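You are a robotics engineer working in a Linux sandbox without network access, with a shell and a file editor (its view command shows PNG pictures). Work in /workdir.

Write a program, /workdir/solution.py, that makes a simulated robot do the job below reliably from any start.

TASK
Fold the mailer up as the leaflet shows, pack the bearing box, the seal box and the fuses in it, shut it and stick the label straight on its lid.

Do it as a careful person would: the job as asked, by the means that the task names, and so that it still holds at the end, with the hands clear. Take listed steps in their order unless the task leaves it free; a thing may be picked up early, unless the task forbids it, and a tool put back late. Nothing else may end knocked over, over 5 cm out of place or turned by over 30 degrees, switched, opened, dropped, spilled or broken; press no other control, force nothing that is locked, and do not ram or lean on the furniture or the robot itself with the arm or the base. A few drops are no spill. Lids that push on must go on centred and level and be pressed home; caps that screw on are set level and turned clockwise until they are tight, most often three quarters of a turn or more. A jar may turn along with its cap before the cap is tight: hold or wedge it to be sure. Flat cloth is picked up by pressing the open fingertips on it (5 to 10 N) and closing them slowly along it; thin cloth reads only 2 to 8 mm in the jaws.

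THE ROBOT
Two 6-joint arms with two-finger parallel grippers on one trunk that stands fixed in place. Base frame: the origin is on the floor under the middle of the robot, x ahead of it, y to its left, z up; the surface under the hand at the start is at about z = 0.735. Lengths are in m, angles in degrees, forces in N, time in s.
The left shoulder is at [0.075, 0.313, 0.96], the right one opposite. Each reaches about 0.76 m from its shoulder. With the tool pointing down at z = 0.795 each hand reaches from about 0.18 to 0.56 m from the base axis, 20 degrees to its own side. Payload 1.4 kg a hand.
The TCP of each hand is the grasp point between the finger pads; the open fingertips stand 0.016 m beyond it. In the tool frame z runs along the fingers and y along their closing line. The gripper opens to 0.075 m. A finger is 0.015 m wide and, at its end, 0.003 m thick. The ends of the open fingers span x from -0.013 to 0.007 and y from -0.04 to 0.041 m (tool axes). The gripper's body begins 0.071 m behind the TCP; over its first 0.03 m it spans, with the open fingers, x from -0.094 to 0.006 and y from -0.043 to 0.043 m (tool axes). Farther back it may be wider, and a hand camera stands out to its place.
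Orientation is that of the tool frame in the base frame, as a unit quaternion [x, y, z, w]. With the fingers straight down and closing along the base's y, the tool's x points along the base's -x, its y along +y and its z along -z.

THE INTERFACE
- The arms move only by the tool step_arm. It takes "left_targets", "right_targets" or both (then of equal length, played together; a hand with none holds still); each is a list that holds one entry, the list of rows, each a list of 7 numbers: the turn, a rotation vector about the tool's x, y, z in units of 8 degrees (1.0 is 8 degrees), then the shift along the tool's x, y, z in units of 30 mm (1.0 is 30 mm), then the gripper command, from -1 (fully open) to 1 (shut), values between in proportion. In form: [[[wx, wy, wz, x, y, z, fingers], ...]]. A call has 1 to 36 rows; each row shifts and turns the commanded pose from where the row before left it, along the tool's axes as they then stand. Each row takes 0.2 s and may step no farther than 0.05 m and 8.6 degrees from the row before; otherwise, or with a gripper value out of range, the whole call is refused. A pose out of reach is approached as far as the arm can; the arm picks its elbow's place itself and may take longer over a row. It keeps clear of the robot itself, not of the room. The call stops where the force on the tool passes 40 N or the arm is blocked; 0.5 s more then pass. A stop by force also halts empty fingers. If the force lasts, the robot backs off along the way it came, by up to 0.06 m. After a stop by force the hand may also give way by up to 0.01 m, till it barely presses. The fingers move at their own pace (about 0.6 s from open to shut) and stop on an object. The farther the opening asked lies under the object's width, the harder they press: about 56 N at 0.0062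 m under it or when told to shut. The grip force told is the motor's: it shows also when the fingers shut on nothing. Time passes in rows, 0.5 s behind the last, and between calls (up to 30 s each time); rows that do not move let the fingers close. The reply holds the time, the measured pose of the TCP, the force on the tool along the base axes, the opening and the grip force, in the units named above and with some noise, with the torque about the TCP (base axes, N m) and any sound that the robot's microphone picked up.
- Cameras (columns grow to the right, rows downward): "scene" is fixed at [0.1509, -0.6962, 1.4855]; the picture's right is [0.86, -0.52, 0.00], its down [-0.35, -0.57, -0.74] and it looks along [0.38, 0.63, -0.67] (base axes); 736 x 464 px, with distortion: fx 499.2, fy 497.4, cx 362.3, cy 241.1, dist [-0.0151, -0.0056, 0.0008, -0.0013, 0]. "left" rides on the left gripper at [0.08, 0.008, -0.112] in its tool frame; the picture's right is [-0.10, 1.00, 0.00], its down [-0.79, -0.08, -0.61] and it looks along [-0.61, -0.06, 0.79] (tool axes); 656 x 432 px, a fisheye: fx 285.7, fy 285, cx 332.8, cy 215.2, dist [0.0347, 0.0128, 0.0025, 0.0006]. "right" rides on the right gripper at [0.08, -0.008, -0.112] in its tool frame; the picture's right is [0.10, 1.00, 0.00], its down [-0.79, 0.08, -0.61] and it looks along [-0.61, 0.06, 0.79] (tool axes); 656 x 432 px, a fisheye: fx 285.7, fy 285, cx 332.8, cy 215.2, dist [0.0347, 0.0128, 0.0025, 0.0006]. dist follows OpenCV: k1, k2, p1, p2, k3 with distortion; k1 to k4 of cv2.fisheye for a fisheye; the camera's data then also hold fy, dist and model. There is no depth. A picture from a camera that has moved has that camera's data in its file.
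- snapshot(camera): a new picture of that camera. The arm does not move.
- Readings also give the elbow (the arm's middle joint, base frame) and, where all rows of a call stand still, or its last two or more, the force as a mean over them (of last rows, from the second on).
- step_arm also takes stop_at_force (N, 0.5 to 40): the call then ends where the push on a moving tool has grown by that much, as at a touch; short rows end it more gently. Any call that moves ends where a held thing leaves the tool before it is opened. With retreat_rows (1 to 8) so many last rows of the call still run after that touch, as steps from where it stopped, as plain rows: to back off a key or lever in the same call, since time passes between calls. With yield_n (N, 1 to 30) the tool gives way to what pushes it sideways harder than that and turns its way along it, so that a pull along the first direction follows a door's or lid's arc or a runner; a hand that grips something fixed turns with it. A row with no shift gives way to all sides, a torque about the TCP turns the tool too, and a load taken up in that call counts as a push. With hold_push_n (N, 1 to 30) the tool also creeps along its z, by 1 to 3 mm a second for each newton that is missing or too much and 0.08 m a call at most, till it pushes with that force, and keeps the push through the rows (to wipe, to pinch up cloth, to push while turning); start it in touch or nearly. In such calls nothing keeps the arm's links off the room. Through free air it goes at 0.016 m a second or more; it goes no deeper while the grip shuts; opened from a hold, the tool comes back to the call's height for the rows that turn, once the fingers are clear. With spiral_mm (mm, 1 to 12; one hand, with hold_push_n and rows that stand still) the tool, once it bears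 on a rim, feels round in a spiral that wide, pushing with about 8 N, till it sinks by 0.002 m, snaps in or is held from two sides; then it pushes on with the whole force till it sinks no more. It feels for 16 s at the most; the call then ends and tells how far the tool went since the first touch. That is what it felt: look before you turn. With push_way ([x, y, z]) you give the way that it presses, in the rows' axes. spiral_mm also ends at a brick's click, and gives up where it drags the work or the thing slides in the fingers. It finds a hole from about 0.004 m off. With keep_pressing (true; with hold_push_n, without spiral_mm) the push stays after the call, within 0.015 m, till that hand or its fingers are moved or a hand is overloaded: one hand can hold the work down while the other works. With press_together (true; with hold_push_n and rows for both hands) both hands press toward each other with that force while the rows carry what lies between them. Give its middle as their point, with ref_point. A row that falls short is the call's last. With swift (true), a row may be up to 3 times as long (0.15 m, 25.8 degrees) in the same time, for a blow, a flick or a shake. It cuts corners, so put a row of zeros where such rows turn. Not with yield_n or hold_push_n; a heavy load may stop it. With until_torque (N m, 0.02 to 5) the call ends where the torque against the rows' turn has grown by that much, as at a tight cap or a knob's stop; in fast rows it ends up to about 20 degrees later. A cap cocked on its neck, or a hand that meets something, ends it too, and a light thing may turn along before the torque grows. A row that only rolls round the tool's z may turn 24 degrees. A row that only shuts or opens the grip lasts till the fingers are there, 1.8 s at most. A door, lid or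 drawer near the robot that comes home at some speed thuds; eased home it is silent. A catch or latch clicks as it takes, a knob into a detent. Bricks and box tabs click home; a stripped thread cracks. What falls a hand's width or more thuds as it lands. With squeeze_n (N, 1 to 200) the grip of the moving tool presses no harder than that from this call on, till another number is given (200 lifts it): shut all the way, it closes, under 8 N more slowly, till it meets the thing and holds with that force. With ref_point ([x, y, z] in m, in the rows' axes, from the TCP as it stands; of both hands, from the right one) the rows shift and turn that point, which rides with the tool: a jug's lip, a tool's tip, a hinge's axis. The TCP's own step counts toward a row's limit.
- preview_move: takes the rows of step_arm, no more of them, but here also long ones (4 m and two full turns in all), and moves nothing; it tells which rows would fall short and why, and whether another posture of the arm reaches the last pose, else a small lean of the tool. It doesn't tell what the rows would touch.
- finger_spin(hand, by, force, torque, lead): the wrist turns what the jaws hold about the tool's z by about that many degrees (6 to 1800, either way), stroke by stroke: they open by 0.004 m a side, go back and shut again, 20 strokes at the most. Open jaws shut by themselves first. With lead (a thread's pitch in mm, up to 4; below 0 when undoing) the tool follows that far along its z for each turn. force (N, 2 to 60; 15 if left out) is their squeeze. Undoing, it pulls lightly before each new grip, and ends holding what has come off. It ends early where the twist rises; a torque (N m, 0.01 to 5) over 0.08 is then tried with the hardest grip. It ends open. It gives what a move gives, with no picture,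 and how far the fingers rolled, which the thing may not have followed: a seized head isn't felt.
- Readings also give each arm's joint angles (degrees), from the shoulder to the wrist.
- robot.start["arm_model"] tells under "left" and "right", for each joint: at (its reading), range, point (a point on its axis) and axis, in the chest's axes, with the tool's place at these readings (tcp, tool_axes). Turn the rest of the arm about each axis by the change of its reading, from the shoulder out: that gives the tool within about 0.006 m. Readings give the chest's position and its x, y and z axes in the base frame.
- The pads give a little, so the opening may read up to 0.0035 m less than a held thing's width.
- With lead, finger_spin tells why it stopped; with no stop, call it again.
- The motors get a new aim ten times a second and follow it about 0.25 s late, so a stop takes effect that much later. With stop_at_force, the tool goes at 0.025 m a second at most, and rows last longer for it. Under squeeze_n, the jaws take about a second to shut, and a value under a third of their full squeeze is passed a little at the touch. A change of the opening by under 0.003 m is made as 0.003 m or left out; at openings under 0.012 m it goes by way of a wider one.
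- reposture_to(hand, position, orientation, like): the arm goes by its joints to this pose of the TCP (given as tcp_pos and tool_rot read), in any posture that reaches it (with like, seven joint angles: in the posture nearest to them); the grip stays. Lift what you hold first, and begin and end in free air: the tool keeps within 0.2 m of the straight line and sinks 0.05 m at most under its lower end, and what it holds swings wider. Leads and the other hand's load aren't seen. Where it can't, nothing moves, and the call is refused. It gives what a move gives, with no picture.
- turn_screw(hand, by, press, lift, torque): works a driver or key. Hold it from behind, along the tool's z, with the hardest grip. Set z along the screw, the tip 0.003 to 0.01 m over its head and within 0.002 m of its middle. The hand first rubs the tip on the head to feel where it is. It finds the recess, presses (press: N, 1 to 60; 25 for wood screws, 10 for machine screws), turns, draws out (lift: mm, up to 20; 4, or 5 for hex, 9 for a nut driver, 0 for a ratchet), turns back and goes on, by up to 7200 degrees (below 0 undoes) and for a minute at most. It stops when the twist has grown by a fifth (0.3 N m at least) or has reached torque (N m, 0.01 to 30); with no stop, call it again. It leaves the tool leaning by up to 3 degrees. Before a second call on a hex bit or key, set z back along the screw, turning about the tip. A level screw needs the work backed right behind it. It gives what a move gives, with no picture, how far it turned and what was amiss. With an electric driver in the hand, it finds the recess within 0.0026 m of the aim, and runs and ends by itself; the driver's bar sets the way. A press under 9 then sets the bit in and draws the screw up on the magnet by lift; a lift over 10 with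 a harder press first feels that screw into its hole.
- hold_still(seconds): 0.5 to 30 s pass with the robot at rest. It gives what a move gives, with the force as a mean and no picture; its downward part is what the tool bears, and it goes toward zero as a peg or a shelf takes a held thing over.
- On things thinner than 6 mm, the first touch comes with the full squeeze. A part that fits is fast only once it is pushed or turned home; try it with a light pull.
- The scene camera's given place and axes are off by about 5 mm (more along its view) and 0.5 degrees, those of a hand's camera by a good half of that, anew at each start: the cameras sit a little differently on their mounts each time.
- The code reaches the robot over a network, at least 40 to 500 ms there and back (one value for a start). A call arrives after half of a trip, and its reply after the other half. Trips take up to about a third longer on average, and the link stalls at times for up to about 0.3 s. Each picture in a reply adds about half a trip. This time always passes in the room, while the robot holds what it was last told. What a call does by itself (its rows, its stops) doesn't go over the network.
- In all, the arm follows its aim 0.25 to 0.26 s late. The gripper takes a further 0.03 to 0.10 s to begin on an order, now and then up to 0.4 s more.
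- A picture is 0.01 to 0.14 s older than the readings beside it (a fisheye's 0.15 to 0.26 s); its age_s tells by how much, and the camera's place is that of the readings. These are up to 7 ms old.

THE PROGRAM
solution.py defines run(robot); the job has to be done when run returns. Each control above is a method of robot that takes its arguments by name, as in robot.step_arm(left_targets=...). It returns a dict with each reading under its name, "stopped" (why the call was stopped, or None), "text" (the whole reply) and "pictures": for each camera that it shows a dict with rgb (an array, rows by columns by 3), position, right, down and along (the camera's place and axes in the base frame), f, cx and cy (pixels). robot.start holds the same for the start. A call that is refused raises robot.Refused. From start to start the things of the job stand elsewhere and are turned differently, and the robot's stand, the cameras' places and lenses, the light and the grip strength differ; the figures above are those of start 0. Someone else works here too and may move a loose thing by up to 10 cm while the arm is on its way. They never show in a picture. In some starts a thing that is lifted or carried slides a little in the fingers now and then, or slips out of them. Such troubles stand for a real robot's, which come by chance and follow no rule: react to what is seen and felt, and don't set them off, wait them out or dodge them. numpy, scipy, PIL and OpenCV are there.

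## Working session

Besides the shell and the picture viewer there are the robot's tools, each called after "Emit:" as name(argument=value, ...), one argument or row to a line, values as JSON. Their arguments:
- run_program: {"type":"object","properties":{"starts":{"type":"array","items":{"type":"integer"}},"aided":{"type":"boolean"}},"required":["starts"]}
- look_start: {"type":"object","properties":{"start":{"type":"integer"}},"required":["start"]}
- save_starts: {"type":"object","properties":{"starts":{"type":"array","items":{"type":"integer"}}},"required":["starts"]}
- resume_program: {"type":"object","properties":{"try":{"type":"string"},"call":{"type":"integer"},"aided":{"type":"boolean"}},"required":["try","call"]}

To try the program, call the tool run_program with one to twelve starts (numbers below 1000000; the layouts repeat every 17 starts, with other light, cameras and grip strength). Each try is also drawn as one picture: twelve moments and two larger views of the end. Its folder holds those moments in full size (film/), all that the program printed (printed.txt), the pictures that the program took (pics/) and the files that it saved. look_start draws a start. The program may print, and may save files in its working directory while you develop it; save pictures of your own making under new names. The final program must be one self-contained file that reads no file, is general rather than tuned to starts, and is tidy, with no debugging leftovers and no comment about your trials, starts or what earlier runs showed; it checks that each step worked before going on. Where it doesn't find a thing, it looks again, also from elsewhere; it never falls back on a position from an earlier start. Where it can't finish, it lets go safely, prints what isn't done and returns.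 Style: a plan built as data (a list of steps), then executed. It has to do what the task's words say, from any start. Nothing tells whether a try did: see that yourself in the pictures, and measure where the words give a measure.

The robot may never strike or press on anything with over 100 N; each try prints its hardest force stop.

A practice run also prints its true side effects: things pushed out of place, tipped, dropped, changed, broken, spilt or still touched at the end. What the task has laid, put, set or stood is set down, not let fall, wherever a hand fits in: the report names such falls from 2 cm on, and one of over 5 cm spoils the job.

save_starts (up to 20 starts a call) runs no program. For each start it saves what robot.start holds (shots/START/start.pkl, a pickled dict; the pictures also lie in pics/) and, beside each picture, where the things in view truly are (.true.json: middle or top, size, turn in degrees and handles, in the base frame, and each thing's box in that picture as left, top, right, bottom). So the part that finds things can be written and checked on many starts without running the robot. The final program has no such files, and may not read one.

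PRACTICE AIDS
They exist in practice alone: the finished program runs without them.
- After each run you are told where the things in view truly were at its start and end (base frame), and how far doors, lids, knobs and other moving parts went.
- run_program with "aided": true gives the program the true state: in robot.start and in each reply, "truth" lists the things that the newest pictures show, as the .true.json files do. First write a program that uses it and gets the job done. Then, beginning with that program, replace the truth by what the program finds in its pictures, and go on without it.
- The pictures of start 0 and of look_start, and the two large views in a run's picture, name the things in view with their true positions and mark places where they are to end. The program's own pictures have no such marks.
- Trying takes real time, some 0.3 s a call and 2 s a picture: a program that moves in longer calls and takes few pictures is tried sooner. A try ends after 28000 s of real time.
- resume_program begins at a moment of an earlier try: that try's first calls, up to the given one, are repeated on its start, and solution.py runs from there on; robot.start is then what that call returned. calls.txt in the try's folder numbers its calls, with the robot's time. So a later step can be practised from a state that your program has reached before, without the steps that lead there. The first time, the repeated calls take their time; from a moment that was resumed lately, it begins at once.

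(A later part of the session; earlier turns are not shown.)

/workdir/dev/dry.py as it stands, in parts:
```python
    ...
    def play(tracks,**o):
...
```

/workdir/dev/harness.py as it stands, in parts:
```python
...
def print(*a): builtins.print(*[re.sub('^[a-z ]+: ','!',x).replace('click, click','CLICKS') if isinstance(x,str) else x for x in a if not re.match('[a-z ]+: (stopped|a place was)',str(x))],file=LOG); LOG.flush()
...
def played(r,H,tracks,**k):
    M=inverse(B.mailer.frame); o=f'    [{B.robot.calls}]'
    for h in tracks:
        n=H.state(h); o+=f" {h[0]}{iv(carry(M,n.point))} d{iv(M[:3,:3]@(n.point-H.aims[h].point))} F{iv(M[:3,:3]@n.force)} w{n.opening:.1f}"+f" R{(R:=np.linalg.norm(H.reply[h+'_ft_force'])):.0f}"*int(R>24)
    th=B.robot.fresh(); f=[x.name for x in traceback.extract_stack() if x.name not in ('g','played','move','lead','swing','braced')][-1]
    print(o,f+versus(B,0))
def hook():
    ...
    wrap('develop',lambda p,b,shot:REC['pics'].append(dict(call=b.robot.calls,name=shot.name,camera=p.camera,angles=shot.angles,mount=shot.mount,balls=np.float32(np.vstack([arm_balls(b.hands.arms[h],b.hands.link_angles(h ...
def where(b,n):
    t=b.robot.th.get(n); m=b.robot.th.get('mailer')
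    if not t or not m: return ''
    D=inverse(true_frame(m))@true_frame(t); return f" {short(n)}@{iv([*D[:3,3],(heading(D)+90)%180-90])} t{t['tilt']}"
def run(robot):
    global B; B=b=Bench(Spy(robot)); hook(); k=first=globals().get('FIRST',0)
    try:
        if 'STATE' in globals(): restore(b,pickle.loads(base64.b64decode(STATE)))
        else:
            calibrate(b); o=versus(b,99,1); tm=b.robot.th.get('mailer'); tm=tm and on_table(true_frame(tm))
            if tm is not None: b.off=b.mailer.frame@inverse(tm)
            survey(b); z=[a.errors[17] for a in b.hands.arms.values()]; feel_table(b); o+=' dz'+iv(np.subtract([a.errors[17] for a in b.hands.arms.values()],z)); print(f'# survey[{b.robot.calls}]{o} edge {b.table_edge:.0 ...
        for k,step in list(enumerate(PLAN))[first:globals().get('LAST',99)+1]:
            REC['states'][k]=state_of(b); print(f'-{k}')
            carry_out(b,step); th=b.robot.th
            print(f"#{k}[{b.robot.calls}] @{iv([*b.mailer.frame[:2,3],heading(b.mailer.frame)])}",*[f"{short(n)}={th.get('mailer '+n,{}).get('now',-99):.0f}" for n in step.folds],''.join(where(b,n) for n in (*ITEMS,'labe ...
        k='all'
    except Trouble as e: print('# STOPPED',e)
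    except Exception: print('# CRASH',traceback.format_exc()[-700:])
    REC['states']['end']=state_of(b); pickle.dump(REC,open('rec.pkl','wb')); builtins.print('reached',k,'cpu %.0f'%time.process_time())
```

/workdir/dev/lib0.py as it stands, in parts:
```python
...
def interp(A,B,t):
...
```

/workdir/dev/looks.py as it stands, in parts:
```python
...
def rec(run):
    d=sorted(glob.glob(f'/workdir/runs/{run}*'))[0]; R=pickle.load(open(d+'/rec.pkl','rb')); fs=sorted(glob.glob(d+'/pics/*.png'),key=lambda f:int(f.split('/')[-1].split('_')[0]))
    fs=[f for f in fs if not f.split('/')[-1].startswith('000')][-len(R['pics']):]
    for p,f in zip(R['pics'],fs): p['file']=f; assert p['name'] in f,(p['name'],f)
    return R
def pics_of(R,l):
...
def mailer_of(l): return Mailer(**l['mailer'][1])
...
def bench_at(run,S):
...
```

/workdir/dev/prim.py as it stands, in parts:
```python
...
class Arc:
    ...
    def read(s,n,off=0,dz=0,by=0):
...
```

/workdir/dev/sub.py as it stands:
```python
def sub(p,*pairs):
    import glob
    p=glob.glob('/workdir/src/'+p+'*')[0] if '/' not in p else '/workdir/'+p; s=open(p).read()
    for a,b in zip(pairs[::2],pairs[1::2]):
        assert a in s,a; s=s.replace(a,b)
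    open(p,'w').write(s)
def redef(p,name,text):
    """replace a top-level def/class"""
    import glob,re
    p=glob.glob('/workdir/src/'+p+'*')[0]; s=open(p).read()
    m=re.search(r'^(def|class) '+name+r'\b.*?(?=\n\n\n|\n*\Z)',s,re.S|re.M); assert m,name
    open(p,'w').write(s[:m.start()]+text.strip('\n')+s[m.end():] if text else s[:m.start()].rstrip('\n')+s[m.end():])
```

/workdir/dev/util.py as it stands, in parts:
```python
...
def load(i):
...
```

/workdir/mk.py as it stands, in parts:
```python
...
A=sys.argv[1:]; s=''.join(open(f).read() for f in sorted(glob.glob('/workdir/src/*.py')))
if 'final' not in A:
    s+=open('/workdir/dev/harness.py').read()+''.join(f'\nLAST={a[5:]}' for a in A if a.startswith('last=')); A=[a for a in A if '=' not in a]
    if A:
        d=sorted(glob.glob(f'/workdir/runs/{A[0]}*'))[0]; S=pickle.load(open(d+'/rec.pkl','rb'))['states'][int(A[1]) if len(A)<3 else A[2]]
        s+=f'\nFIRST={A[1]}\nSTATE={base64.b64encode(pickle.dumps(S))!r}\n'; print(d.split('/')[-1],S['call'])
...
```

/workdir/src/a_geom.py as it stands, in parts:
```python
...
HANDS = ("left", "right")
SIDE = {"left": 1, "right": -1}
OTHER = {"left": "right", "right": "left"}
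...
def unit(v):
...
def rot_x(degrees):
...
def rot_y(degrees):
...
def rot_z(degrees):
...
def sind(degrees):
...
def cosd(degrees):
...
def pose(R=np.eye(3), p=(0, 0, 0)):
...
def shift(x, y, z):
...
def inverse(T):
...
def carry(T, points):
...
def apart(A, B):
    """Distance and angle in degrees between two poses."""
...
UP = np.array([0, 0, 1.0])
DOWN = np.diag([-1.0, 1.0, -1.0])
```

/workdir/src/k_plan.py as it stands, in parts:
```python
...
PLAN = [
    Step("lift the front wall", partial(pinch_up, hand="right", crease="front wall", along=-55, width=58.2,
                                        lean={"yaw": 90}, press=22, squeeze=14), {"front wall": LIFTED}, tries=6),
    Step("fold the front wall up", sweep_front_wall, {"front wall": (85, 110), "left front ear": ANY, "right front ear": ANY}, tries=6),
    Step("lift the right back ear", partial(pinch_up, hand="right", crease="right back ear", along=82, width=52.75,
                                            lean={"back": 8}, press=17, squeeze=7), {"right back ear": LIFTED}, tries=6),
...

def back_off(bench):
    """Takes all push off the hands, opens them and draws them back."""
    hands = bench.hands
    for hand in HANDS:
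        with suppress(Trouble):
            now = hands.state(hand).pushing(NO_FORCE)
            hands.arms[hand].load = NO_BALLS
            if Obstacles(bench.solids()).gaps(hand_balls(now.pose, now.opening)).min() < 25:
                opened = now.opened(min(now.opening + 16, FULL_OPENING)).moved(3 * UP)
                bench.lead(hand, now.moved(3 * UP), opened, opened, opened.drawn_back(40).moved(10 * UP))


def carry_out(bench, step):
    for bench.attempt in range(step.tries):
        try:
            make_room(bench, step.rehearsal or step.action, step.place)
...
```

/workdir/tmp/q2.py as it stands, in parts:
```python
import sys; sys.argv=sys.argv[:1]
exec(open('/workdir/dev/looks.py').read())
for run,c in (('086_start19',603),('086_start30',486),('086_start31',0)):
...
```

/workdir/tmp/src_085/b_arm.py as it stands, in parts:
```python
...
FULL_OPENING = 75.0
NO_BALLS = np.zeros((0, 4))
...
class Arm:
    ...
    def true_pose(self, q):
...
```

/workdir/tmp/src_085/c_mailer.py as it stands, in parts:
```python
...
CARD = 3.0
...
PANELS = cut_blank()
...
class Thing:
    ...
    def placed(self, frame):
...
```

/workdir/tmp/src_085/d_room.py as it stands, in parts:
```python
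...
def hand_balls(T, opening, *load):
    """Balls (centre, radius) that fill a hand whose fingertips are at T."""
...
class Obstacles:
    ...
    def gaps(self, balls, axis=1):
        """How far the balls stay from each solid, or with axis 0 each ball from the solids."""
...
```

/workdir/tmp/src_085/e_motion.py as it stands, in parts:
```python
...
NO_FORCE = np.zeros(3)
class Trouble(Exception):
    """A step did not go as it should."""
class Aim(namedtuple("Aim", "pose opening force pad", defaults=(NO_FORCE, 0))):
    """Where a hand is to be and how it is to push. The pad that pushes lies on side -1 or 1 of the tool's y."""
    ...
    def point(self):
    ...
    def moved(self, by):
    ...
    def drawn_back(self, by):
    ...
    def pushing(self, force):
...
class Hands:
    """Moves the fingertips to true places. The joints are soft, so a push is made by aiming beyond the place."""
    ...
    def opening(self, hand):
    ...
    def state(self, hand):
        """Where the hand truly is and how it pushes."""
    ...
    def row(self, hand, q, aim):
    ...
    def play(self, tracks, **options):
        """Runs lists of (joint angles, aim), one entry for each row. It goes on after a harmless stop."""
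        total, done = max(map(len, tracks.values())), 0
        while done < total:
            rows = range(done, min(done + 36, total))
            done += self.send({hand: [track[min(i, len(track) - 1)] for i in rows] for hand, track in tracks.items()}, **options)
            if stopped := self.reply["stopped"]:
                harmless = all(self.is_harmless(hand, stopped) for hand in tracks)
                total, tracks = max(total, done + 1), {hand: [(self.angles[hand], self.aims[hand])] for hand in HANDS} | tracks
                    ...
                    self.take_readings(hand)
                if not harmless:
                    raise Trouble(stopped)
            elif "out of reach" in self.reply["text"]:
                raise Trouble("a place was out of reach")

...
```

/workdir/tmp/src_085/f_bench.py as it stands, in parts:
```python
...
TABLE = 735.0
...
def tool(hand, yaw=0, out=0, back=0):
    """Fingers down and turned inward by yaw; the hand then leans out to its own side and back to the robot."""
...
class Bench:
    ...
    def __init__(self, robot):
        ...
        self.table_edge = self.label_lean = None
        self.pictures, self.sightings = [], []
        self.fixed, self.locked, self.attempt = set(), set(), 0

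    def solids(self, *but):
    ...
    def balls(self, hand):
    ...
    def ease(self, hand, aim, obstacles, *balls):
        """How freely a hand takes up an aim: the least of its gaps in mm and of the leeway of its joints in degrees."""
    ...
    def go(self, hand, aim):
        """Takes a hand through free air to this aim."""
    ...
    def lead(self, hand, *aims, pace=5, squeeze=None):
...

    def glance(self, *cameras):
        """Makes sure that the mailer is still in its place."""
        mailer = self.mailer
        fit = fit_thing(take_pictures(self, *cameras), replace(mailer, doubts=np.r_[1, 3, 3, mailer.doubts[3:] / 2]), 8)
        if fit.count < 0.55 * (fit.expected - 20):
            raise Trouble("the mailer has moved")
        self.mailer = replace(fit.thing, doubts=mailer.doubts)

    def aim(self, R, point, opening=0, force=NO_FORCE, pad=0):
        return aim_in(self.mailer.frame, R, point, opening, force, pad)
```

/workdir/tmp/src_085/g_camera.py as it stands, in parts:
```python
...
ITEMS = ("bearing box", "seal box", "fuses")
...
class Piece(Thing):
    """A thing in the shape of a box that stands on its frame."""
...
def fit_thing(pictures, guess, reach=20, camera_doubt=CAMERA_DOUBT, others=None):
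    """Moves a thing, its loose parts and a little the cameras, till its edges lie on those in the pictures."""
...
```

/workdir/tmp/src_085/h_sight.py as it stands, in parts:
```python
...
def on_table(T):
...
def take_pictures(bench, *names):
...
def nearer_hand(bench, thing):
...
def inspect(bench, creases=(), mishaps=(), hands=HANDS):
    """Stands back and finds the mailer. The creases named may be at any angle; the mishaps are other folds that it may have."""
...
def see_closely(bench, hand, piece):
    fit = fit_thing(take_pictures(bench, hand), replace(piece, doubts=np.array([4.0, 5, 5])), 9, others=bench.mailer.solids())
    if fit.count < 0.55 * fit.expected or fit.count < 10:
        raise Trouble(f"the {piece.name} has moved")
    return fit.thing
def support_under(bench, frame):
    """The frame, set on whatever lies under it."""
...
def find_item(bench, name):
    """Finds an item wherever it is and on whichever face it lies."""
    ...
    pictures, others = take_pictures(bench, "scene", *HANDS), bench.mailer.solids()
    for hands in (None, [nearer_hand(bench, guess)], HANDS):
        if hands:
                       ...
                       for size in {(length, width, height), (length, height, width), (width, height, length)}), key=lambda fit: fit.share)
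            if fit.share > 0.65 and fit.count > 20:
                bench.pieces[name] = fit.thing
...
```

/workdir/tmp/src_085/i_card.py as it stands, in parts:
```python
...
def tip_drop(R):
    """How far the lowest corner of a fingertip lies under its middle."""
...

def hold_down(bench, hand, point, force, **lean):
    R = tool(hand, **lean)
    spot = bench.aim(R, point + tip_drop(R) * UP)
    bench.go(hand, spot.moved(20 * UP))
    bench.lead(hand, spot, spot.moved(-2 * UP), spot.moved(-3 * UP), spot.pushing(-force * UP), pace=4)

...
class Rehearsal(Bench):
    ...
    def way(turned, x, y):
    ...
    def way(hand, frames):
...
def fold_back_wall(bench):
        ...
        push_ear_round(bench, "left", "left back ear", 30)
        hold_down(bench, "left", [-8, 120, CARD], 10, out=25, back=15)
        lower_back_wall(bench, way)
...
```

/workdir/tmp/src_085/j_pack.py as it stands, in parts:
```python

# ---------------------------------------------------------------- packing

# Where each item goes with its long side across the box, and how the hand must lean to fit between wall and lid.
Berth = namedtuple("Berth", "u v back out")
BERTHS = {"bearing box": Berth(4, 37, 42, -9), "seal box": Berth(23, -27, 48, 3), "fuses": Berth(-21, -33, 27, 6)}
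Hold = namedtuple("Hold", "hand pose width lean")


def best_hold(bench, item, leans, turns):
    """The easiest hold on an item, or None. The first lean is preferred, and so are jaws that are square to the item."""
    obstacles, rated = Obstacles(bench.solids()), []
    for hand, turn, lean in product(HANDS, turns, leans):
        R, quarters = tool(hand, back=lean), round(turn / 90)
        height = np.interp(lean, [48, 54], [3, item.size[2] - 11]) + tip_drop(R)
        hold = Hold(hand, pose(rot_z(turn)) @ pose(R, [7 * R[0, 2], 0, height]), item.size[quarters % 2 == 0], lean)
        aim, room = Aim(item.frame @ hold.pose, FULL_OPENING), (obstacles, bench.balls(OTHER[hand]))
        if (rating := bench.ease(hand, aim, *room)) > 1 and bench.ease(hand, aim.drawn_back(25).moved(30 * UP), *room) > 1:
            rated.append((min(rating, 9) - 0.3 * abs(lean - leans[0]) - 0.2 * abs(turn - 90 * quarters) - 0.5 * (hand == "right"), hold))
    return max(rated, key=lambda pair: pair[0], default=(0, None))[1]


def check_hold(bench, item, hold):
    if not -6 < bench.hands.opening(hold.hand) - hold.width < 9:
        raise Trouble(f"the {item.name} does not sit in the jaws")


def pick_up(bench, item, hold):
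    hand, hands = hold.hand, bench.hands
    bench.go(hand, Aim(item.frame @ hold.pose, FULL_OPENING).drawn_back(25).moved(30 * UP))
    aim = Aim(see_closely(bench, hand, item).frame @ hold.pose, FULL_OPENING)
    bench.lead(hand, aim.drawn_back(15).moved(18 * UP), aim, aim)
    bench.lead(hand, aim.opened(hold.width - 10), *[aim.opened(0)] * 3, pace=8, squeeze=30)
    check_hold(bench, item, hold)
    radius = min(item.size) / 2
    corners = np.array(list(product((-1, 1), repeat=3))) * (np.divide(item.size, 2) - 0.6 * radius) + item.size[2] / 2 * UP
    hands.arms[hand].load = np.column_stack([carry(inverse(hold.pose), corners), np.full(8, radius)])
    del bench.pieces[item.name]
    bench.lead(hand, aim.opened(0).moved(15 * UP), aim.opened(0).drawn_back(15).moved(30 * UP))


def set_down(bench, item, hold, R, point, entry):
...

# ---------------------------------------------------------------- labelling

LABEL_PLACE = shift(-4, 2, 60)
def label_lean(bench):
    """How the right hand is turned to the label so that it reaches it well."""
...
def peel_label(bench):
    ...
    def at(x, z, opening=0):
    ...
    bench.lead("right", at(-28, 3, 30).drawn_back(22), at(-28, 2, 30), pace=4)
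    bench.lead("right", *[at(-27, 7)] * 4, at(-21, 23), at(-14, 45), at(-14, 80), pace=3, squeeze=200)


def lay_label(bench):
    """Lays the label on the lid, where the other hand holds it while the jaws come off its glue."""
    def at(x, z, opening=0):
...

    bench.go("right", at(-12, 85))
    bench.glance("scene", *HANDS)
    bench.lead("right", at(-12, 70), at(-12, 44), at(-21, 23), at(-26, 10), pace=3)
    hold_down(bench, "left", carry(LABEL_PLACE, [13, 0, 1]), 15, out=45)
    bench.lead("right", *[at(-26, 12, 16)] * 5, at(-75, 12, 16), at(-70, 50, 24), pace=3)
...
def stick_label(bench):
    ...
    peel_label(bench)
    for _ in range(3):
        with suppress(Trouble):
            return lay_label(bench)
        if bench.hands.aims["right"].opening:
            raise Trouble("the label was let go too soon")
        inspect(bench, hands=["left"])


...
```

```bash
cd /workdir
sed -i "s#d=sorted(glob.glob(f'/workdir/runs/{run}\*'))\[0\]; R=#d=sorted(glob.glob(f'/workdir/runs/{run}*'),key=len)[0]; R=#" dev/looks.py
cat > tmp/q3.py <<'E'
import sys; A=sys.argv[1:]; sys.argv=sys.argv[:1]
exec(open('/workdir/dev/looks.py').read())
rng=np.random.default_rng(0); out=[]
for run in A:
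    R=rec(run)
    for l in R['looks']:
        if l['name']!='glance': continue
        step=max(k for k,s in R['states'].items() if k!='end' and s['call']<=l['call'])
        D,P=pics_of(R,l); m0=mailer_of(l); row=[step]
        for d in (0,15,25,50,90):
            a=rng.uniform(0,360); m=m0.placed(shift(d*cosd(a),d*sind(a),0)@m0.frame)
            f=fit_thing(P,replace(m,doubts=np.r_[1,3,3,m.doubts[3:]/2]),8)
            if d==0: ref=f.thing.frame
            g=fit_thing(P,replace(m,doubts=np.r_[5,20,20,m.doubts[3:]/2]),30)
            row.append((f.count,f.expected,apart(f.thing.frame,ref)[0],g.count,g.expected,apart(g.thing.frame,ref)[0],apart(g.thing.frame,f.thing.frame)[0]))
        out.append(row)
pickle.dump(out,open(f'/workdir/tmp/q3_{A[0]}.pkl','wb'))
E
export OMP_NUM_THREADS=1 OPENBLAS_NUM_THREADS=1; time (python tmp/q3.py 086_start19 086_start24 086_start25 & python tmp/q3.py 086_start30 086_start31 086_start32; wait)
cat > tmp/q4.py <<'E'
import pickle,glob,numpy as np
O=sum((pickle.load(open(f,'rb')) for f in glob.glob('/workdir/tmp/q3_*.pkl')),[]); S=np.array([r[0] for r in O]); X=np.array([r[1:] for r in O])
sh=X[:,0,0]/X[:,0,1]; print(len(O),np.round(np.percentile(sh,[0,2,5,10,25,50]),2)); print([(int(s),round(float(x),2),int(e)) for s,x,e in zip(S,sh,X[:,0,1]) if x<0.72])
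for i,d in enumerate((0,15,25,50,90)):
    x=X[:,i]; ok=x[:,0]>=0.55*(x[:,1]-20); ok2=ok&~((x[:,3]/x[:,4].clip(1)>x[:,0]/x[:,1].clip(1)+0.08)&(x[:,6]>6))
    print(d,'accepted',ok.mean().round(2),'acc&wrong',(ok&(x[:,2]>6)).mean().round(2),'| new',ok2.mean().round(2),(ok2&(x[:,2]>6)).mean().round(2))
E
python tmp/q4.py
```

```text
254 [0.41 0.61 0.78 0.82 0.87 0.92]
[(14, 0.67, 181), (14, 0.61, 185), (14, 0.61, 188), (16, 0.51, 93), (19, 0.41, 593), (14, 0.72, 177), (14, 0.58, 187), (16, 0.52, 96)]
0 accepted 1.0 acc&wrong 0.0 | new 1.0 0.0
15 accepted 0.9 acc&wrong 0.02 | new 0.87 0.0
25 accepted 0.38 acc&wrong 0.18 | new 0.21 0.01
50 accepted 0.0 acc&wrong 0.0 | new 0.0 0.0
90 accepted 0.0 acc&wrong 0.0 | new 0.0 0.0
real	1m34.329s
user	2m54.389s
sys	0m0.768s
```

```bash
cd /workdir && cp -r src tmp/src_087 && python - <<'E'
import sys; sys.path.insert(0,'dev')
from sub import sub,redef
s=open('src/j_pack.py').read(); head,tail=s.split('# ---------------------------------------------------------------- labelling')
head='''

# ---------------------------------------------------------------- packing

# Where each item goes with its long side across the box, and how the hand must lean to fit between wall and lid.
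Berth = namedtuple("Berth", "u v back out")
BERTHS = {"bearing box": Berth(4, 37, 42, -9), "seal box": Berth(23, -27, 48, 3), "fuses": Berth(-21, -33, 27, 6)}


class Hold(namedtuple("Hold", "item hand pose width opening lean")):
    """How a hand takes an item: its pose in the item's frame, the width between its pads and its opening before."""

    def on(self, item):
        return Aim(item.frame @ self.pose, self.opening)


def best_hold(bench, item, leans=(30, 0, 15, 38, 44, 48, 51, 54, 57), turns=range(0, 360, 10)):
    """The easiest hold on an item, or None. The first lean is preferred, and so are jaws that are square to the item."""
    obstacles, rated = Obstacles(bench.solids()), []
    for hand, turn, lean, spare in product(HANDS, turns, leans, (45, 12)):
        R, quarters = tool(hand, back=lean), round(turn / 90)
        height, width = np.interp(lean, [48, 54], [3, item.size[2] - 11]) + tip_drop(R), item.size[quarters % 2 == 0]
        hold = Hold(item, hand, pose(rot_z(turn)) @ pose(R, [7 * R[0, 2], 0, height]), width,
                    min(width + spare, FULL_OPENING), lean)
        aim, room = hold.on(item), (obstacles, bench.balls(OTHER[hand]))
        if (ease := bench.ease(hand, aim, *room)) > 1 and bench.ease(hand, aim.drawn_back(25).moved(30 * UP), *room) > 1:
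            awkward = 0.3 * abs(lean - leans[0]) + 0.2 * abs(turn - 90 * quarters) + 0.5 * (hand == "right")
            rated.append((min(ease, 9) - awkward, hold))
    return max(rated, key=lambda pair: pair[0], default=(0, None))[1]


def check_hold(bench, hold):
    if not -6 < bench.hands.opening(hold.hand) - hold.width < 9:
        raise Trouble(f"the jaws have no good hold of the {hold.item.name}")


def pick_up(bench, hold):
    item, hand = hold.item, hold.hand
    bench.go(hand, hold.on(item).drawn_back(25).moved(30 * UP))
    aim = hold.on(see_closely(bench, hand, item))
    bench.lead(hand, aim.drawn_back(15).moved(18 * UP), aim, aim)
    bench.lead(hand, aim.opened(hold.width - 10), *[aim.opened(0)] * 3, pace=8, squeeze=30)
    check_hold(bench, hold)
    radius = min(item.size) / 2
    corners = np.array(list(product((-1, 1), repeat=3))) * (np.divide(item.size, 2) - 0.6 * radius) + item.size[2] / 2 * UP
    del bench.pieces[item.name]
    bench.lift(hand, carry(inverse(hold.pose), corners), radius,
               aim.opened(0).moved(15 * UP), aim.opened(0).drawn_back(15).moved(30 * UP))


def carry_to_mailer(bench, hand, aim):
    """Takes a load to the aim that this function gives, and follows the mailer if that has moved meanwhile."""
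    for _ in range(3):
        bench.go(hand, aim())
        with suppress(Trouble):
            return bench.glance("scene", *HANDS)
        inspect(bench, hands=[OTHER[hand]])
    bench.go(hand, aim())


def resting_aim(hold, R, point):
    """Where the hand is, turned as R, when its item comes to rest on this point."""
    turn, size = R @ hold.pose[:3, :3].T, hold.item.size
    return Aim(pose(turn, point + np.abs(turn[2]) @ size / 2 * UP) @ shift(0, 0, -size[2] / 2) @ hold.pose, 0)


def set_down(bench, hold, aim, entry):
    """Lowers an item from the entry to the aim, and lets go of it there."""
    hand, frame = hold.hand, aim.pose @ inverse(hold.pose)
    laden, opened = aim.pushing(bench.hands.state(hand).force), aim.opened(min(hold.width + 7, FULL_OPENING))
    check_hold(bench, hold)
    bench.lead(hand, laden.moved(entry), laden.moved(0.4 * entry * [0.6, 0.6, 1]), laden, aim)
    bench.unload(hand)
    bench.pieces[hold.item.name] = hold.item.placed(support_under(bench, on_table(frame)))
    bench.lead(hand, aim.opened(hold.width - 8), pace=60)
    bench.lead(hand, *[opened] * 3, opened.moved(0.4 * entry * [0.6, 0.2, 1]), opened.moved(entry))


def bring_nearer(bench, item):
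    """Moves an item that cannot be taken as its berth needs to a free place where it can."""
    hold = best_hold(bench, item)
    if not hold:
        raise Trouble(f"no hand can take the {item.name}")
    obstacles, side = Obstacles(bench.solids(item.name, "table")), SIDE[hold.hand]

    def rating(ball):
        return min(obstacles.gaps(ball[None]).min(), 20) - 0.02 * np.hypot(ball[0] - 470, abs(ball[1]) - 280)

    place = max(np.array([(x, side * y, TABLE, 55) for x in range(430, 520, 20) for y in range(140, 460, 20)]), key=rating)
    aim = resting_aim(hold, tool(hold.hand, back=min(hold.lean, 44)), place[:3])
    pick_up(bench, hold)
    bench.go(hold.hand, aim.moved(40 * UP))
    set_down(bench, hold, aim, 40 * UP)


def berth_in(frame, name):
    """How the hand is turned at an item's berth, and the middle of the berth."""
    u, v, back, out = BERTHS[name]
    return frame[:3, :3] @ rot_x(-out) @ rot_y(-back) @ DOWN, carry(frame, [u, v, CARD])


def entry_in(frame, name):
    """The step from an item's berth to where it enters the box."""
    return frame[:3, :3] @ [-11 - 0.4 * BERTHS[name].u, -0.3 * BERTHS[name].v, 72]


def reach_berth(bench, name):
    (R, point), entry = berth_in(bench.mailer.frame, name), entry_in(bench.mailer.frame, name)
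    bench.lead("left", Aim(pose(R, point + entry + [-10, 0, 25]), 60), Aim(pose(R, point + 10 * UP), 60))


def pack(bench, name):
    def at_berth():
        return resting_aim(hold, *berth_in(bench.mailer.frame, name))

    item = find_item(bench, name)
    turns = (90, 270) if item.size[0] > item.size[1] else (0, 90, 180, 270)
    hold = best_hold(bench, item, BERTHS[name].back + np.array([0, -5, 5, -10, 10]), turns)
    if not hold:
        return bring_nearer(bench, item)
    pick_up(bench, hold)
    carry_to_mailer(bench, hold.hand, lambda: at_berth().moved(entry_in(bench.mailer.frame, name)))
    set_down(bench, hold, at_berth(), entry_in(bench.mailer.frame, name))


def is_packed(bench, name):
    """An item that has fallen into the box, or lies off its berth, counts only if no hand can get at it."""
    fallen, item = name not in bench.pieces, find_item(bench, name)
    u, v, _ = carry(inverse(bench.mailer.frame), item.frame[:3, 3])
    amiss = fallen or np.hypot(u - BERTHS[name].u, v - BERTHS[name].v) > 15
    if abs(u) < 42 and abs(v) < 70 and not (amiss and best_hold(bench, item)):
        del bench.pieces[name]
    return name not in bench.pieces


'''
open('src/j_pack.py','w').write(head+'# ---------------------------------------------------------------- labelling'+tail)
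sub('j_','''    bench.lead("right", *[at(-27, 7)] * 4, at(-21, 23), at(-14, 45), at(-14, 80), pace=3, squeeze=200)
''','''    bench.lead("right", *[at(-27, 7)] * 4, pace=3, squeeze=200)
    along, across = unit(bench.label_lean[:2] * [1, 0, 1])
    bench.lift("right", [x * along + y * across for x, y in product((15, 40, 64), (-20, 0, 20))], 14,
               at(-21, 23), at(-14, 45), at(-14, 80), pace=3)
''','''    bench.go("right", at(-12, 85))
    bench.glance("scene", *HANDS)
''','''    carry_to_mailer(bench, "right", partial(at, -12, 85))
    bench.unload("right")
''','''    hold_down(bench, "left", carry(LABEL_PLACE, [13, 0, 1]), 15, out=45)''','''    hold_down(bench, "left", carry(LABEL_PLACE, [13, 0, 1]), 15, look=False, out=45)''',
'''    for _ in range(3):
        with suppress(Trouble):
            return lay_label(bench)
        if bench.hands.aims["right"].opening:
            raise Trouble("the label was let go too soon")
        inspect(bench, hands=["left"])
''','''    lay_label(bench)
''')
s=open('src/f_bench.py').read(); a=s.index('    def glance'); b=s.index('    def aim(')
s=s[:a]+'''    def lift(self, hand, points, radius, *way, pace=5):
        """Lifts a load that fills the balls round these points of the hand, and notes the way to put it back."""
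        self.hands.arms[hand].load = np.column_stack([points, np.full(len(points), radius)])
        self.way_back = [*way[::-1], self.hands.aims[hand]]
        self.lead(hand, *way, pace=pace)

    def unload(self, hand):
        self.hands.arms[hand].load = NO_BALLS

    def glance(self, *cameras):
        """Makes sure that the mailer shows in its place, and no better anywhere near it."""
        pictures, mailer = take_pictures(self, *cameras), self.mailer
        fit, rival = (fit_thing(pictures, replace(mailer, doubts=np.r_[doubts, mailer.doubts[3:] / 2]), reach)
                      for doubts, reach in (((1, 3, 3), 8), ((5, 20, 20), 30)))
        if fit.count < self.least_share * (fit.expected - 20) or (
                rival.share > fit.share + 0.08 and apart(rival.thing.frame, fit.thing.frame)[0] > 6 + 4 * self.attempt):
            raise Trouble("the mailer has moved")
        self.mailer = replace(fit.thing, doubts=mailer.doubts)

    @property
    def least_share(self):
        """How much of an outline must show from close by. After a new look from afar, less will do."""
        return max(0.55 - 0.08 * self.attempt, 0.35)

'''+s[b:]
s=s.replace('self.pictures, self.sightings = [], []','self.pictures, self.sightings, self.way_back = [], [], []')
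open('src/f_bench.py','w').write(s)
sub('h_','''    if fit.count < 0.55 * fit.expected or fit.count < 10:
        raise Trouble(f"the {piece.name} has moved")''','''    if fit.share < bench.least_share or fit.count < 10:
        raise Trouble(f"a close look does not show the {piece.name} in place")''',
'''    for hands in (None, [nearer_hand(bench, guess)], HANDS):''','''    for hands, least in ((None, 0.65), ([nearer_hand(bench, guess)], 0.6), (HANDS, 0.45)):''',
'if fit.share > 0.65 and fit.count > 20:','if fit.share > least and fit.count > 20:')
sub('i_','''def hold_down(bench, hand, point, force, **lean):
    R = tool(hand, **lean)
    spot = bench.aim(R, point + tip_drop(R) * UP)
    bench.go(hand, spot.moved(20 * UP))
''','''def hold_down(bench, hand, point, force, look=True, **lean):
    """Presses on a point of the mailer. No look is needed where the other hand is at the mailer already."""
    R = tool(hand, **lean)
    bench.go(hand, bench.aim(R, point + (tip_drop(R) + 20) * UP))
    if look:
        bench.glance(*HANDS)
    spot = bench.aim(R, point + tip_drop(R) * UP)
''','''        hold_down(bench, "left", [-8, 120, CARD], 10, out=25, back=15)''','''        hold_down(bench, "left", [-8, 120, CARD], 10, look=False, out=25, back=15)''',
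'''    def glance(self, *cameras):
        pass
''','''    def glance(self, *cameras):
        pass

    def unload(self, hand):
        pass
''')
sub('e_','''                if not harmless:
                    raise Trouble(stopped)''','''                if not harmless:
                    for hand in HANDS if "left the tool" in stopped else ():
                        self.arms[hand].load = NO_BALLS
                    raise Trouble(stopped)''')
redef('k_','back_off','''def back_off(bench):
    """Puts back what a hand carries, takes all push off the hands, opens them and draws them back."""
    hands = bench.hands
    for hand in HANDS:
        with suppress(Trouble):
            if len(hands.arms[hand].load):
                bench.go(hand, bench.way_back[0])
                bench.lead(hand, *bench.way_back)
        with suppress(Trouble):
            now = hands.state(hand).pushing(NO_FORCE)
            bench.unload(hand)
            if Obstacles(bench.solids()).gaps(hand_balls(now.pose, now.opening)).min() < 25:
                opened = now.opened(min(now.opening + 16, FULL_OPENING)).moved(3 * UP)
                bench.lead(hand, now.moved(3 * UP), opened, opened, opened.drawn_back(40).moved(10 * UP))
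''')
E
cat > tmp/q5.py <<'E'
import sys; A=sys.argv[1:]; sys.argv=sys.argv[:1]
exec(open('/workdir/dev/looks.py').read())
import time
rng=np.random.default_rng(int(A[1])); run=A[0]
R=pickle.load(open(f'/workdir/runs/{run}/rec.pkl','rb')); b=bench_at(run,R['states'][11]); n='bearing box'; b.mailer=b.mailer.placed(shift(400,-50,TABLE))
for zone in ('in','out'):
    o=[]
    for k in range(14):
        a=rng.uniform(-45,45); h=27.5*(cosd(a)+abs(sind(a)))
        u,v=(rng.uniform(-1,1)*(54-h),rng.uniform(-.3,1)*(82-h)) if zone=='in' else (rng.uniform(-70,70),95+h+rng.uniform(0,1)**2*40)
        it=b.pieces[n]=Piece(b.mailer.frame@pose(rot_z(a),[u,v,3*(zone=='in')]),n); t=time.time()
        H=best_hold(b,it,42+np.array([0,-5,5,-10,10]),(0,90,180,270)); r='direct' if H else 'via' if best_hold(b,it) else 'NONE'
        o.append(f'{u:.0f},{v:.0f},{a:.0f}:{r}')
    print(zone,*o,round(time.time()-t,1))
E
export OMP_NUM_THREADS=1 OPENBLAS_NUM_THREADS=1; python tmp/q5.py 086_start31 0 & python tmp/q5.py 086_start24 1; wait
```

```text
in 23,-6,1:direct -6,11,40:via -3,18,29:via 8,17,-43:via 12,5,-15:direct -18,12,-4:direct -8,30,-27:NONE -1,46,-20:NONE 7,17,42:NONE -13,45,-20:NONE -20,27,1:direct 4,41,25:via 1,13,-41:NONE 4,35,-39:NONE 5.5
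out -34,154,8:direct 2,146,1:via 45,152,-32:direct -43,157,26:direct -59,161,-28:direct 53,142,33:direct -69,147,-20:direct 47,133,20:direct 20,158,-26:direct -49,143,42:direct -11,147,36:direct 24,168,-43:direct 54,150,29:direct 38,133,-23:via 5.5
in -10,-12,12:via 9,38,-44:NONE 10,20,10:direct 10,-13,39:via -15,29,32:NONE 12,18,-29:via -3,-12,-18:via 5,24,-34:NONE -5,50,10:NONE 6,24,43:NONE -4,-6,17:via 1,5,20:via 20,49,-1:NONE 3,6,-13:direct 0.3
out -23,132,8:direct -38,149,35:direct 47,158,-37:direct 53,131,-23:via -49,137,-15:direct -38,132,27:direct -42,127,-9:direct -28,144,7:direct 62,137,-27:direct 18,168,-36:direct 64,135,-5:via 17,165,-7:direct -6,157,40:direct 4,147,-0:via 5.8
```

```bash
cd /workdir && python - <<'E'
import sys; sys.path.insert(0,'dev')
from sub import sub,redef
redef('j_','best_hold','''def best_hold(bench, item, leans=(30, 0, 8, 15, 22, 38, 44, 48, 51, 54, 57), turns=range(0, 360, 10), outs=(0, -12, 12)):
    """The easiest hold on an item, or None. The first lean is preferred, and so are jaws that are square to the item."""
    obstacles, rated = Obstacles(bench.solids()), []
    for hand, turn, lean, out, spare in product(HANDS, turns, leans, outs, (45, 12)):
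        R, quarters = tool(hand, out=out, back=lean), round(turn / 90)
        height, width = np.interp(lean, [48, 54], [3, item.size[2] - 11]), item.size[quarters % 2 == 0]
        opening = min(width + spare, FULL_OPENING)
        place = [7 * R[0, 2], 0, height + tip_drop(R) + abs(R[2, 1]) * opening / 2]
        hold = Hold(item, hand, pose(rot_z(turn)) @ pose(R, place), width, opening, lean)
        ease = 9
        for aim in (hold.on(item), hold.on(item).drawn_back(25).moved(30 * UP)):
            fits = ease > 1 and obstacles.gaps(hand_balls(aim.pose, opening)).min() > 0
            ease = fits and min(ease, bench.ease(hand, aim, obstacles, bench.balls(OTHER[hand])))
        if ease > 1:
            awkward = 0.3 * abs(lean - leans[0]) + 0.2 * abs(turn - 90 * quarters) + 0.5 * abs(out) + 0.5 * (hand == "right")
            rated.append((ease - awkward, hold))
    return max(rated, key=lambda pair: pair[0], default=(0, None))[1]
''')
E
sed -i "s/'via' if best_hold(b,it) else/f'via{H.lean}{H.hand[0]}' if (H:=best_hold(b,it)) else/" tmp/q5.py
export OMP_NUM_THREADS=1 OPENBLAS_NUM_THREADS=1; python tmp/q5.py 086_start31 0 & python tmp/q5.py 086_start24 1; wait
```

```text
in 23,-6,1:direct -6,11,40:via44r -3,18,29:via38l 8,17,-43:via44l 12,5,-15:direct -18,12,-4:direct -8,30,-27:via38l -1,46,-20:NONE 7,17,42:via44r -13,45,-20:NONE -20,27,1:direct 4,41,25:via48l 1,13,-41:via44l 4,35,-39:via44l 0.9
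out -34,154,8:direct 2,146,1:direct 45,152,-32:direct -43,157,26:direct -59,161,-28:direct 53,142,33:direct -69,147,-20:direct 47,133,20:direct 20,158,-26:direct -49,143,42:direct -11,147,36:direct 24,168,-43:direct 54,150,29:direct 38,133,-23:direct 0.1
in -10,-12,12:direct 9,38,-44:via54l 10,20,10:direct 10,-13,39:via44r -15,29,32:via38r 12,18,-29:direct -3,-12,-18:direct 5,24,-34:via44l -5,50,10:NONE 6,24,43:via44l -4,-6,17:direct 1,5,20:via38r 20,49,-1:NONE 3,6,-13:direct 0.1
out -23,132,8:direct -38,149,35:direct 47,158,-37:direct 53,131,-23:via51l -49,137,-15:direct -38,132,27:direct -42,127,-9:direct -28,144,7:direct 62,137,-27:via48l 18,168,-36:direct 64,135,-5:via48l 17,165,-7:direct -6,157,40:direct 4,147,-0:direct 0.3
```

```bash
cd /workdir && python - <<'E'
import sys; sys.path.insert(0,'dev')
from sub import sub,redef
sub('j_','np.array([0, -5, 5, -10, 10]), turns)','np.array([0, -5, 5, -10, 10]), turns, outs=[0])')
s=open('dev/harness.py').read()
s=s.replace("def where(b,n):",'''def faults():
    G=globals(); rng=np.random.default_rng(int(1e5*abs(B.hands.reply['left_tcp_pos'][0]))+G.get('SEED',0)); play=Hands.play; G['DROPS']=0
    def dropping(H,tracks,**k):
        names=[x.name for x in traceback.extract_stack()]; h=list(tracks)[0]; tr=tracks[h]
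        if G['DROPS']<G.get('DROP',0) and 'carry_to_mailer' in names and 'pack' in names and len(H.arms[h].load):
            G['DROPS']+=1; n=int(rng.uniform(0.05,1)*(len(tr)-4))+1; q,a=tr[n-1]; w=H.opening(h)
            play(H,{h:tr[:n]+[(q,a.opened(w-6))]+[(q,a.opened(75))]*3+[(q,a)]}); H.aims[h]=Aim(H.arms[h].true_pose(q),0); H.arms[h].load=NO_BALLS
            print('  FAULT drop',''.join(where(B,n) for n in ITEMS if n in PLAN[G['NOW']].name)); raise Trouble('stopped: left the tool')
        return play(H,tracks,**k)
    Hands.play=dropping; room=make_room
    def moved(b,*a):
        room(b,*a)
        if b.attempt==0 and G.get('MOVE'):
            d,a=rng.uniform(20,G['MOVE']),rng.uniform(0,360); b.mailer=b.mailer.placed(shift(d*cosd(a),d*sind(a),0)@b.mailer.frame); print(f'  FAULT move {d:.0f}@{a:.0f}')
    G['make_room']=moved
def where(b,n):''').replace("hook(); k=first","hook(); faults(); k=first").replace("print(f'-{k}')","print(f'-{k}'); globals().update(NOW=k,DROPS=0)").replace("'swing','braced')","'swing','braced','dropping')")
open('dev/harness.py','w').write(s)
s=open('mk.py').read()
s=s.replace("""''.join(f'\\nLAST={a[5:]}' for a in A if a.startswith('last='))""","""''.join('\\n'+a.upper() for a in A if '=' in a)""").replace("glob.glob(f'/workdir/runs/{A[0]}*'))[0]","glob.glob(f'/workdir/runs/{A[0]}*'),key=len)[0]")
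open('mk.py','w').write(s)
E
cat > tmp/q6.py <<'E'
import sys; A=sys.argv[1:]; sys.argv=sys.argv[:1]
exec(open('/workdir/dev/looks.py').read())
run=A[0]; R=pickle.load(open(f'/workdir/runs/{run}/rec.pkl','rb')); b=bench_at(run,R['states'][11]); ob=Obstacles(b.solids(*PANELS))
for n in ITEMS:
    (Rr,p),e=berth_in(b.mailer.frame,n),entry_in(b.mailer.frame,n)
    print(n,[[round(b.ease(h,a,ob)) for a in (Aim(pose(Rr,p+e+[-10,0,25]),60),Aim(pose(Rr,p+10*UP),60))] for h in HANDS])
E
export OMP_NUM_THREADS=1 OPENBLAS_NUM_THREADS=1; python tmp/q6.py 086_start31; python tmp/q6.py 086_start24; cat dev/dry.py | cut -c1-200; cat lga
```

```text
bearing box [[31, 16], [34, 15]]
seal box [[35, 19], [39, 18]]
fuses [[42, 19], [48, 18]]
bearing box [[46, 15], [38, 16]]
seal box [[43, 18], [39, 19]]
fuses [[50, 18], [32, 19]]
# dry run of the plan: reach and clearances.  usage: dry.py layouts... [from=word]
exec(open('/workdir/dev/env.py').read()); import traceback,time
def short(n): return ''.join(w[0] for w in n.split())
Bench.glance=lambda b,*c:None
def see_closely(b,h,p): return p
def find_item(b,n): return b.pieces[n]
def is_labelled(b): return True
for s in PLAN:
    if getattr(s.check,'__name__','')=='is_labelled' or 'lock' in s.name: s.check=is_labelled
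def inspect(b,c=(),m=()):
    for hand in sorted(HANDS, key=lambda hand: -b.hands.aims[hand].pose[2, 3]): stand_by(b,hand)
VERB='-v' in sys.argv
def rig(i):
    b=layout(i); H=b.hands; worst={}; rows=[0]; grip={}
    def play(tracks,**o):
        n=max(map(len,tracks.values())); rows[0]+=n+4; O=Obstacles(b.solids())
        for i in range(n):
            for h,t in tracks.items(): H.row(h,*t[min(i,len(t)-1)])
            if i%2 and i<n-1: continue
            B={h:b.balls(h) for h in HANDS}
            def note(k,g): worst[k]=min(worst.get(k,1e9),g)
            note('arms',ball_gap(B['left'],B['right'])-10)
            C={h:arm_balls(H.arms[h],H.led.get(h,H.angles[h]),H.aims[h].opening) for h in HANDS}
            note('cmd',min(ball_gap(C['left'],C['right']),ball_gap(C['left'],B['right']),ball_gap(B['left'],C['right']))-10)
            for h in tracks:
                note(h[0]+':cmdbody',body_gap(H.arms[h],H.angles[h]+H.levers(h,H.angles[h],H.aims[h])@H.aims[h].force/JOINT_STIFFNESS,H.aims[h].opening)-4)
                a=H.arms[h]; q=H.angles[h]; far=B[h][np.linalg.norm(B[h][:,:3]-B[h][0,:3],axis=1).clip(None,np.linalg.norm(B[h][:,:3]-B[h][len(FINGER_BALLS),:3],axis=1))>25]
                if not len(a.load):
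                  for k,g in zip(O.names,O.gaps(far)):
                    if VERB or k not in (*PANELS,*ITEMS,'label'): note(h[0]+':'+(short(k) if k in PANELS else k),g)
                m=np.degrees(np.minimum(q-a.limits[:,0],a.limits[:,1]-q)); note(f'{h[0]}:J{m.argmin()+1}',m.min())
    H.play=play; H.state=lambda h:H.aims[h]; H.wait=lambda t:None
    def opening(h):
        f=sys._getframe(1); return f.f_locals['hold'].width if 'hold' in f.f_locals else max(H.aims[h].opening,2)
    H.opening=opening; return b,worst,rows
def dry(i):
    b,worst,rows=rig(i); out=f'## {i}'; inspect(b); worst.clear()
    for k,s in enumerate(PLAN):
        o=''; F=b.mailer.frame
        try:
            for t in range(s.tries):
                if t and s.is_done(b): break
                t0=time.process_time(); make_room(b,s.rehearsal or s.action,s.place); t0=time.process_time()-t0; o+=' cpu%.0f'%t0*(t0>5); o+=''.join(f' m{k}={g:.0f}' for k,g in worst.items() if g<6); 
            else: o+=' NOTDONE'
            if t>1: o+=f' x{t}'
        except Trouble as e: o+=f' TROUBLE {e} {[(f.name,f.lineno) for f in traceback.extract_tb(e.__traceback__)[1:-1]]}'
        if F is not b.mailer.frame: o+=' @%.0f,%.0f,%.0f'%(*b.mailer.frame[:2,3],heading(b.mailer.frame))
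        o+=''.join(f' {k}={g:.0f}' for k,g in worst.items() if g<6); worst.clear()
        if o: out+=('\n' if VERB else ' |')+f'{k}'+(' '+s.name if VERB else '')+o
        if 'TROUBLE' in o: break
    return out+' T%.0f'%(rows[0]/5)
if __name__=='__main__':
    from multiprocessing import get_context
    with get_context('fork').Pool(2) as p:
        for o in p.imap(dry,[int(a) for a in sys.argv[1:] if a.isdigit()] or range(17)): print(o)
#!/bin/bash
for d in $(ls -d /workdir/runs/$1 2>/dev/null || ls -d /workdir/runs/$1*); do W=99999 /workdir/lg $(basename $d) | sed 's/\(#[0-9]*\)\[[0-9]*\] @[-0-9,]*/\1/g; s/glance/gl/g; /^$/d' | cut -c1-${W:-1300}; done
```

```bash
cd /workdir && python - <<'E'
import sys; sys.path.insert(0,'dev')
from sub import sub
sub('k_','check=partial(is_packed, name=name), tries=6','check=partial(is_packed, name=name), tries=8')
E
export OMP_NUM_THREADS=1 OPENBLAS_NUM_THREADS=1; python dev/dry.py 2 10 | cut -c1-700; python mk.py 086_start31 11 drop=2
```

```text
## 2 |0 cpu6 ml:cmdbody=-7 @350,-155,-20 |1 @340,-140,20 |4 @370,-110,-30 |5 @410,-110,-20 l:J4=2 |9 @430,-110,-10 |10 @430,-50,0 |11 @400,-50,0 |16 r:J4=5 |19 @410,-50,10 r:J4=5 T1150
## 10 |0 @390,-125,10 r:J4=6 |2 @390,-50,10 |3 @390,25,10 |4 @390,-80,0 |9 l:cmdbody=-5 |13 x2 |14 @400,-50,0 |16 r:J4=5 |17 l:J4=5 |19 @410,-50,10 T1130
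086_start31 290
```

Emit:
resume_program(
  try="086_start31",
  call=290,
  aided=true,
)

```text
start 31: the program crashed; ended at 1317 s after 295 calls; force stops 0; side effects: pk seal was dropped, not set down; seal box was let fall 17 cm into its place; picture: runs/088_start31/film.png
truly, at the start (base frame, m): mailer middle [0.375, -0.108, 0.736], turned -113.0 degrees; bearing box middle [0.534, 0.243, 0.753], turned 80.0 degrees; mailer inside top [0.378, -0.11, 0.738], turned -113.0 degrees; seal box middle [0.454, 0.275, 0.758], turned 69.0 degrees; fuses middle [0.375, 0.306, 0.755], turned 79.0 degrees; label middle [0.36, -0.468, 0.81], turned -83.0 degrees; mailer front wall middle [0.296, -0.075, 0.736], turned to 0.0 degrees (shut 90.0, open 0.0); mailer right front ear middle [0.252, -0.181, 0.736], turned to -0.0 degrees (shut 90.0, open 0.0); mailer right outer wall middle [0.327, -0.221, 0.736], turned to -0.0 degrees (shut 90.0, open 0.0); mailer right wall top middle [0.314, -0.251, 0.736], turned to 0.0 degrees (shut 90.0, open 0.0); mailer right inner wall middle [0.302, -0.28, 0.736], turned to 0.0 degrees (shut 90.0, open 0.0); mailer back wall middle [0.454, -0.142, 0.736], turned to -0.0 degrees (shut 90.0, open 0.0); mailer right back ear middle [0.407, -0.247, 0.736], turned to 0.0 degrees (shut 90.0, open 0.0); mailer left front ear middle [0.342, 0.03, 0.736], turned to -0.0 degrees (shut 90.0, open 0.0); mailer left outer wall middle [0.423, 0.004, 0.736], turned to -0.0 degrees (shut 90.0, open 0.0); mailer left wall top middle [0.435, 0.034, 0.736], turned to 0.0 degrees (shut 90.0, open 0.0)
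truly, at the end (base frame, m): mailer middle [0.403, -0.153, 0.736], turned -90.0 degrees; bearing box middle [0.409, -0.112, 0.747], turned 0.0 degrees; mailer inside top [0.407, -0.153, 0.738], turned -90.0 degrees; seal box middle [0.408, -0.17, 0.752], turned -180.0 degrees; fuses middle [0.375, 0.306, 0.755], turned 79.0 degrees; label middle [0.36, -0.468, 0.81], turned -83.0 degrees; label feeder middle [0.402, -0.463, 0.772], turned -83.0 degrees; mailer left lid wing middle [0.461, -0.049, 0.85], turned to -1.3 degrees (shut 90.0, open 0.0); mailer right lid wing middle [0.461, -0.256, 0.85], turned to 0.0 degrees (shut 90.0, open 0.0); mailer left wall top middle [0.403, -0.063, 0.795], turned to 82.3 degrees (shut 90.0, open 0.0); mailer right wall top middle [0.403, -0.243, 0.795], turned to 82.6 degrees (shut 90.0, open 0.0); mailer left outer wall middle [0.403, -0.059, 0.766], turned to 89.6 degrees (shut 90.0, open 0.0); mailer right outer wall middle [0.403, -0.247, 0.766], turned to 89.6 degrees (shut 90.0, open 0.0); mailer left inner wall middle [0.403, -0.067, 0.767], turned to 96.9 degrees (shut 90.0, open 0.0); mailer right inner wall middle [0.403, -0.239, 0.767], turned to 96.6 degrees (shut 90.0, open 0.0); spares board middle [0.454, 0.275, 0.739], turned 76.0 degrees
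truly, parts that move: mailer front wall turns from 90 (shut) to 0 (open) degrees: 0 at the start, 0 to 157.3 on the way, 89 at the end; mailer right front ear turns from 90 (shut) to 0 (open) degrees: -0 at the start, -66 to 156.7 on the way, 89.5 at the end; mailer right outer wall turns from 90 (shut) to 0 (open) degrees: -0 at the start, -0 to 90.4 on the way, 89.6 at the end; mailer right wall top turns from 90 (shut) to 0 (open) degrees: 0 at the start, 0 to 99.3 on the way, 82.6 at the end; mailer right inner wall turns from 90 (shut) to 0 (open) degrees: 0 at the start, 0 to 99 on the way, 96.6 at the end; mailer back wall turns from 90 (shut) to 0 (open) degrees: -0 at the start, -0.1 to 91.6 on the way, 89.6 at the end; mailer right back ear turns from 90 (shut) to 0 (open) degrees: 0 at the start, -0.1 to 157.4 on the way, 89.5 at the end; mailer left front ear turns from 90 (shut) to 0 (open) degrees: -0 at the start, -66 to 172 on the way, 89.5 at the end
Traceback (most recent call last):
  File "solution.py", line 2369, in run
    REC['states']['end']=state_of(b); pickle.dump(REC,open('rec.pkl','wb')); builtins.print('reached',k,'cpu %.0f'%time.process_time())
                                      ~~~~~~~~~~~^^^^^^^^^^^^^^^^^^^^^^^^^^
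_pickle.PicklingError: Can't pickle <class '<run_path>.Aim'>: import of module '<run_path>' failed
```

```bash
cd /workdir && W=3000 ./lga 088
```

```text
== 088_start31
 >>[300] !thud >>[300] STOP r7 (left): the held thing left the tool FAULT drop bb@-41,163,8,-28 t180 saw[324] bb:0,1,0,-0 t180 saw[327] bb:1,0,0,-0 t180 saw[329] bb:4,0,0,-0 t180 saw[347] bb:0,1,0,-0 t180 #11 bb@6,40,11,89 t180 >>[356] !thud FAULT drop sb@-84,183,13,-6 t0 saw[370] sb:1,4,0,1 >>[374] !thud FAULT drop sb@6,-17,16,89 t0 saw[411] FAIL !a close look does not show the seal box in place saw[447] FAIL !a close look does not show the seal box in place saw[483] FAIL !a close look does not show the seal box in place saw[520] FAIL !a close look does not show the seal box in place saw[542] FAIL !a close look does not show the seal box in place saw[562] sb:1,3,0,-0 saw[564] FAIL !a close look does not show the seal box in place # STOPPED it did not work in 8 tries 
```

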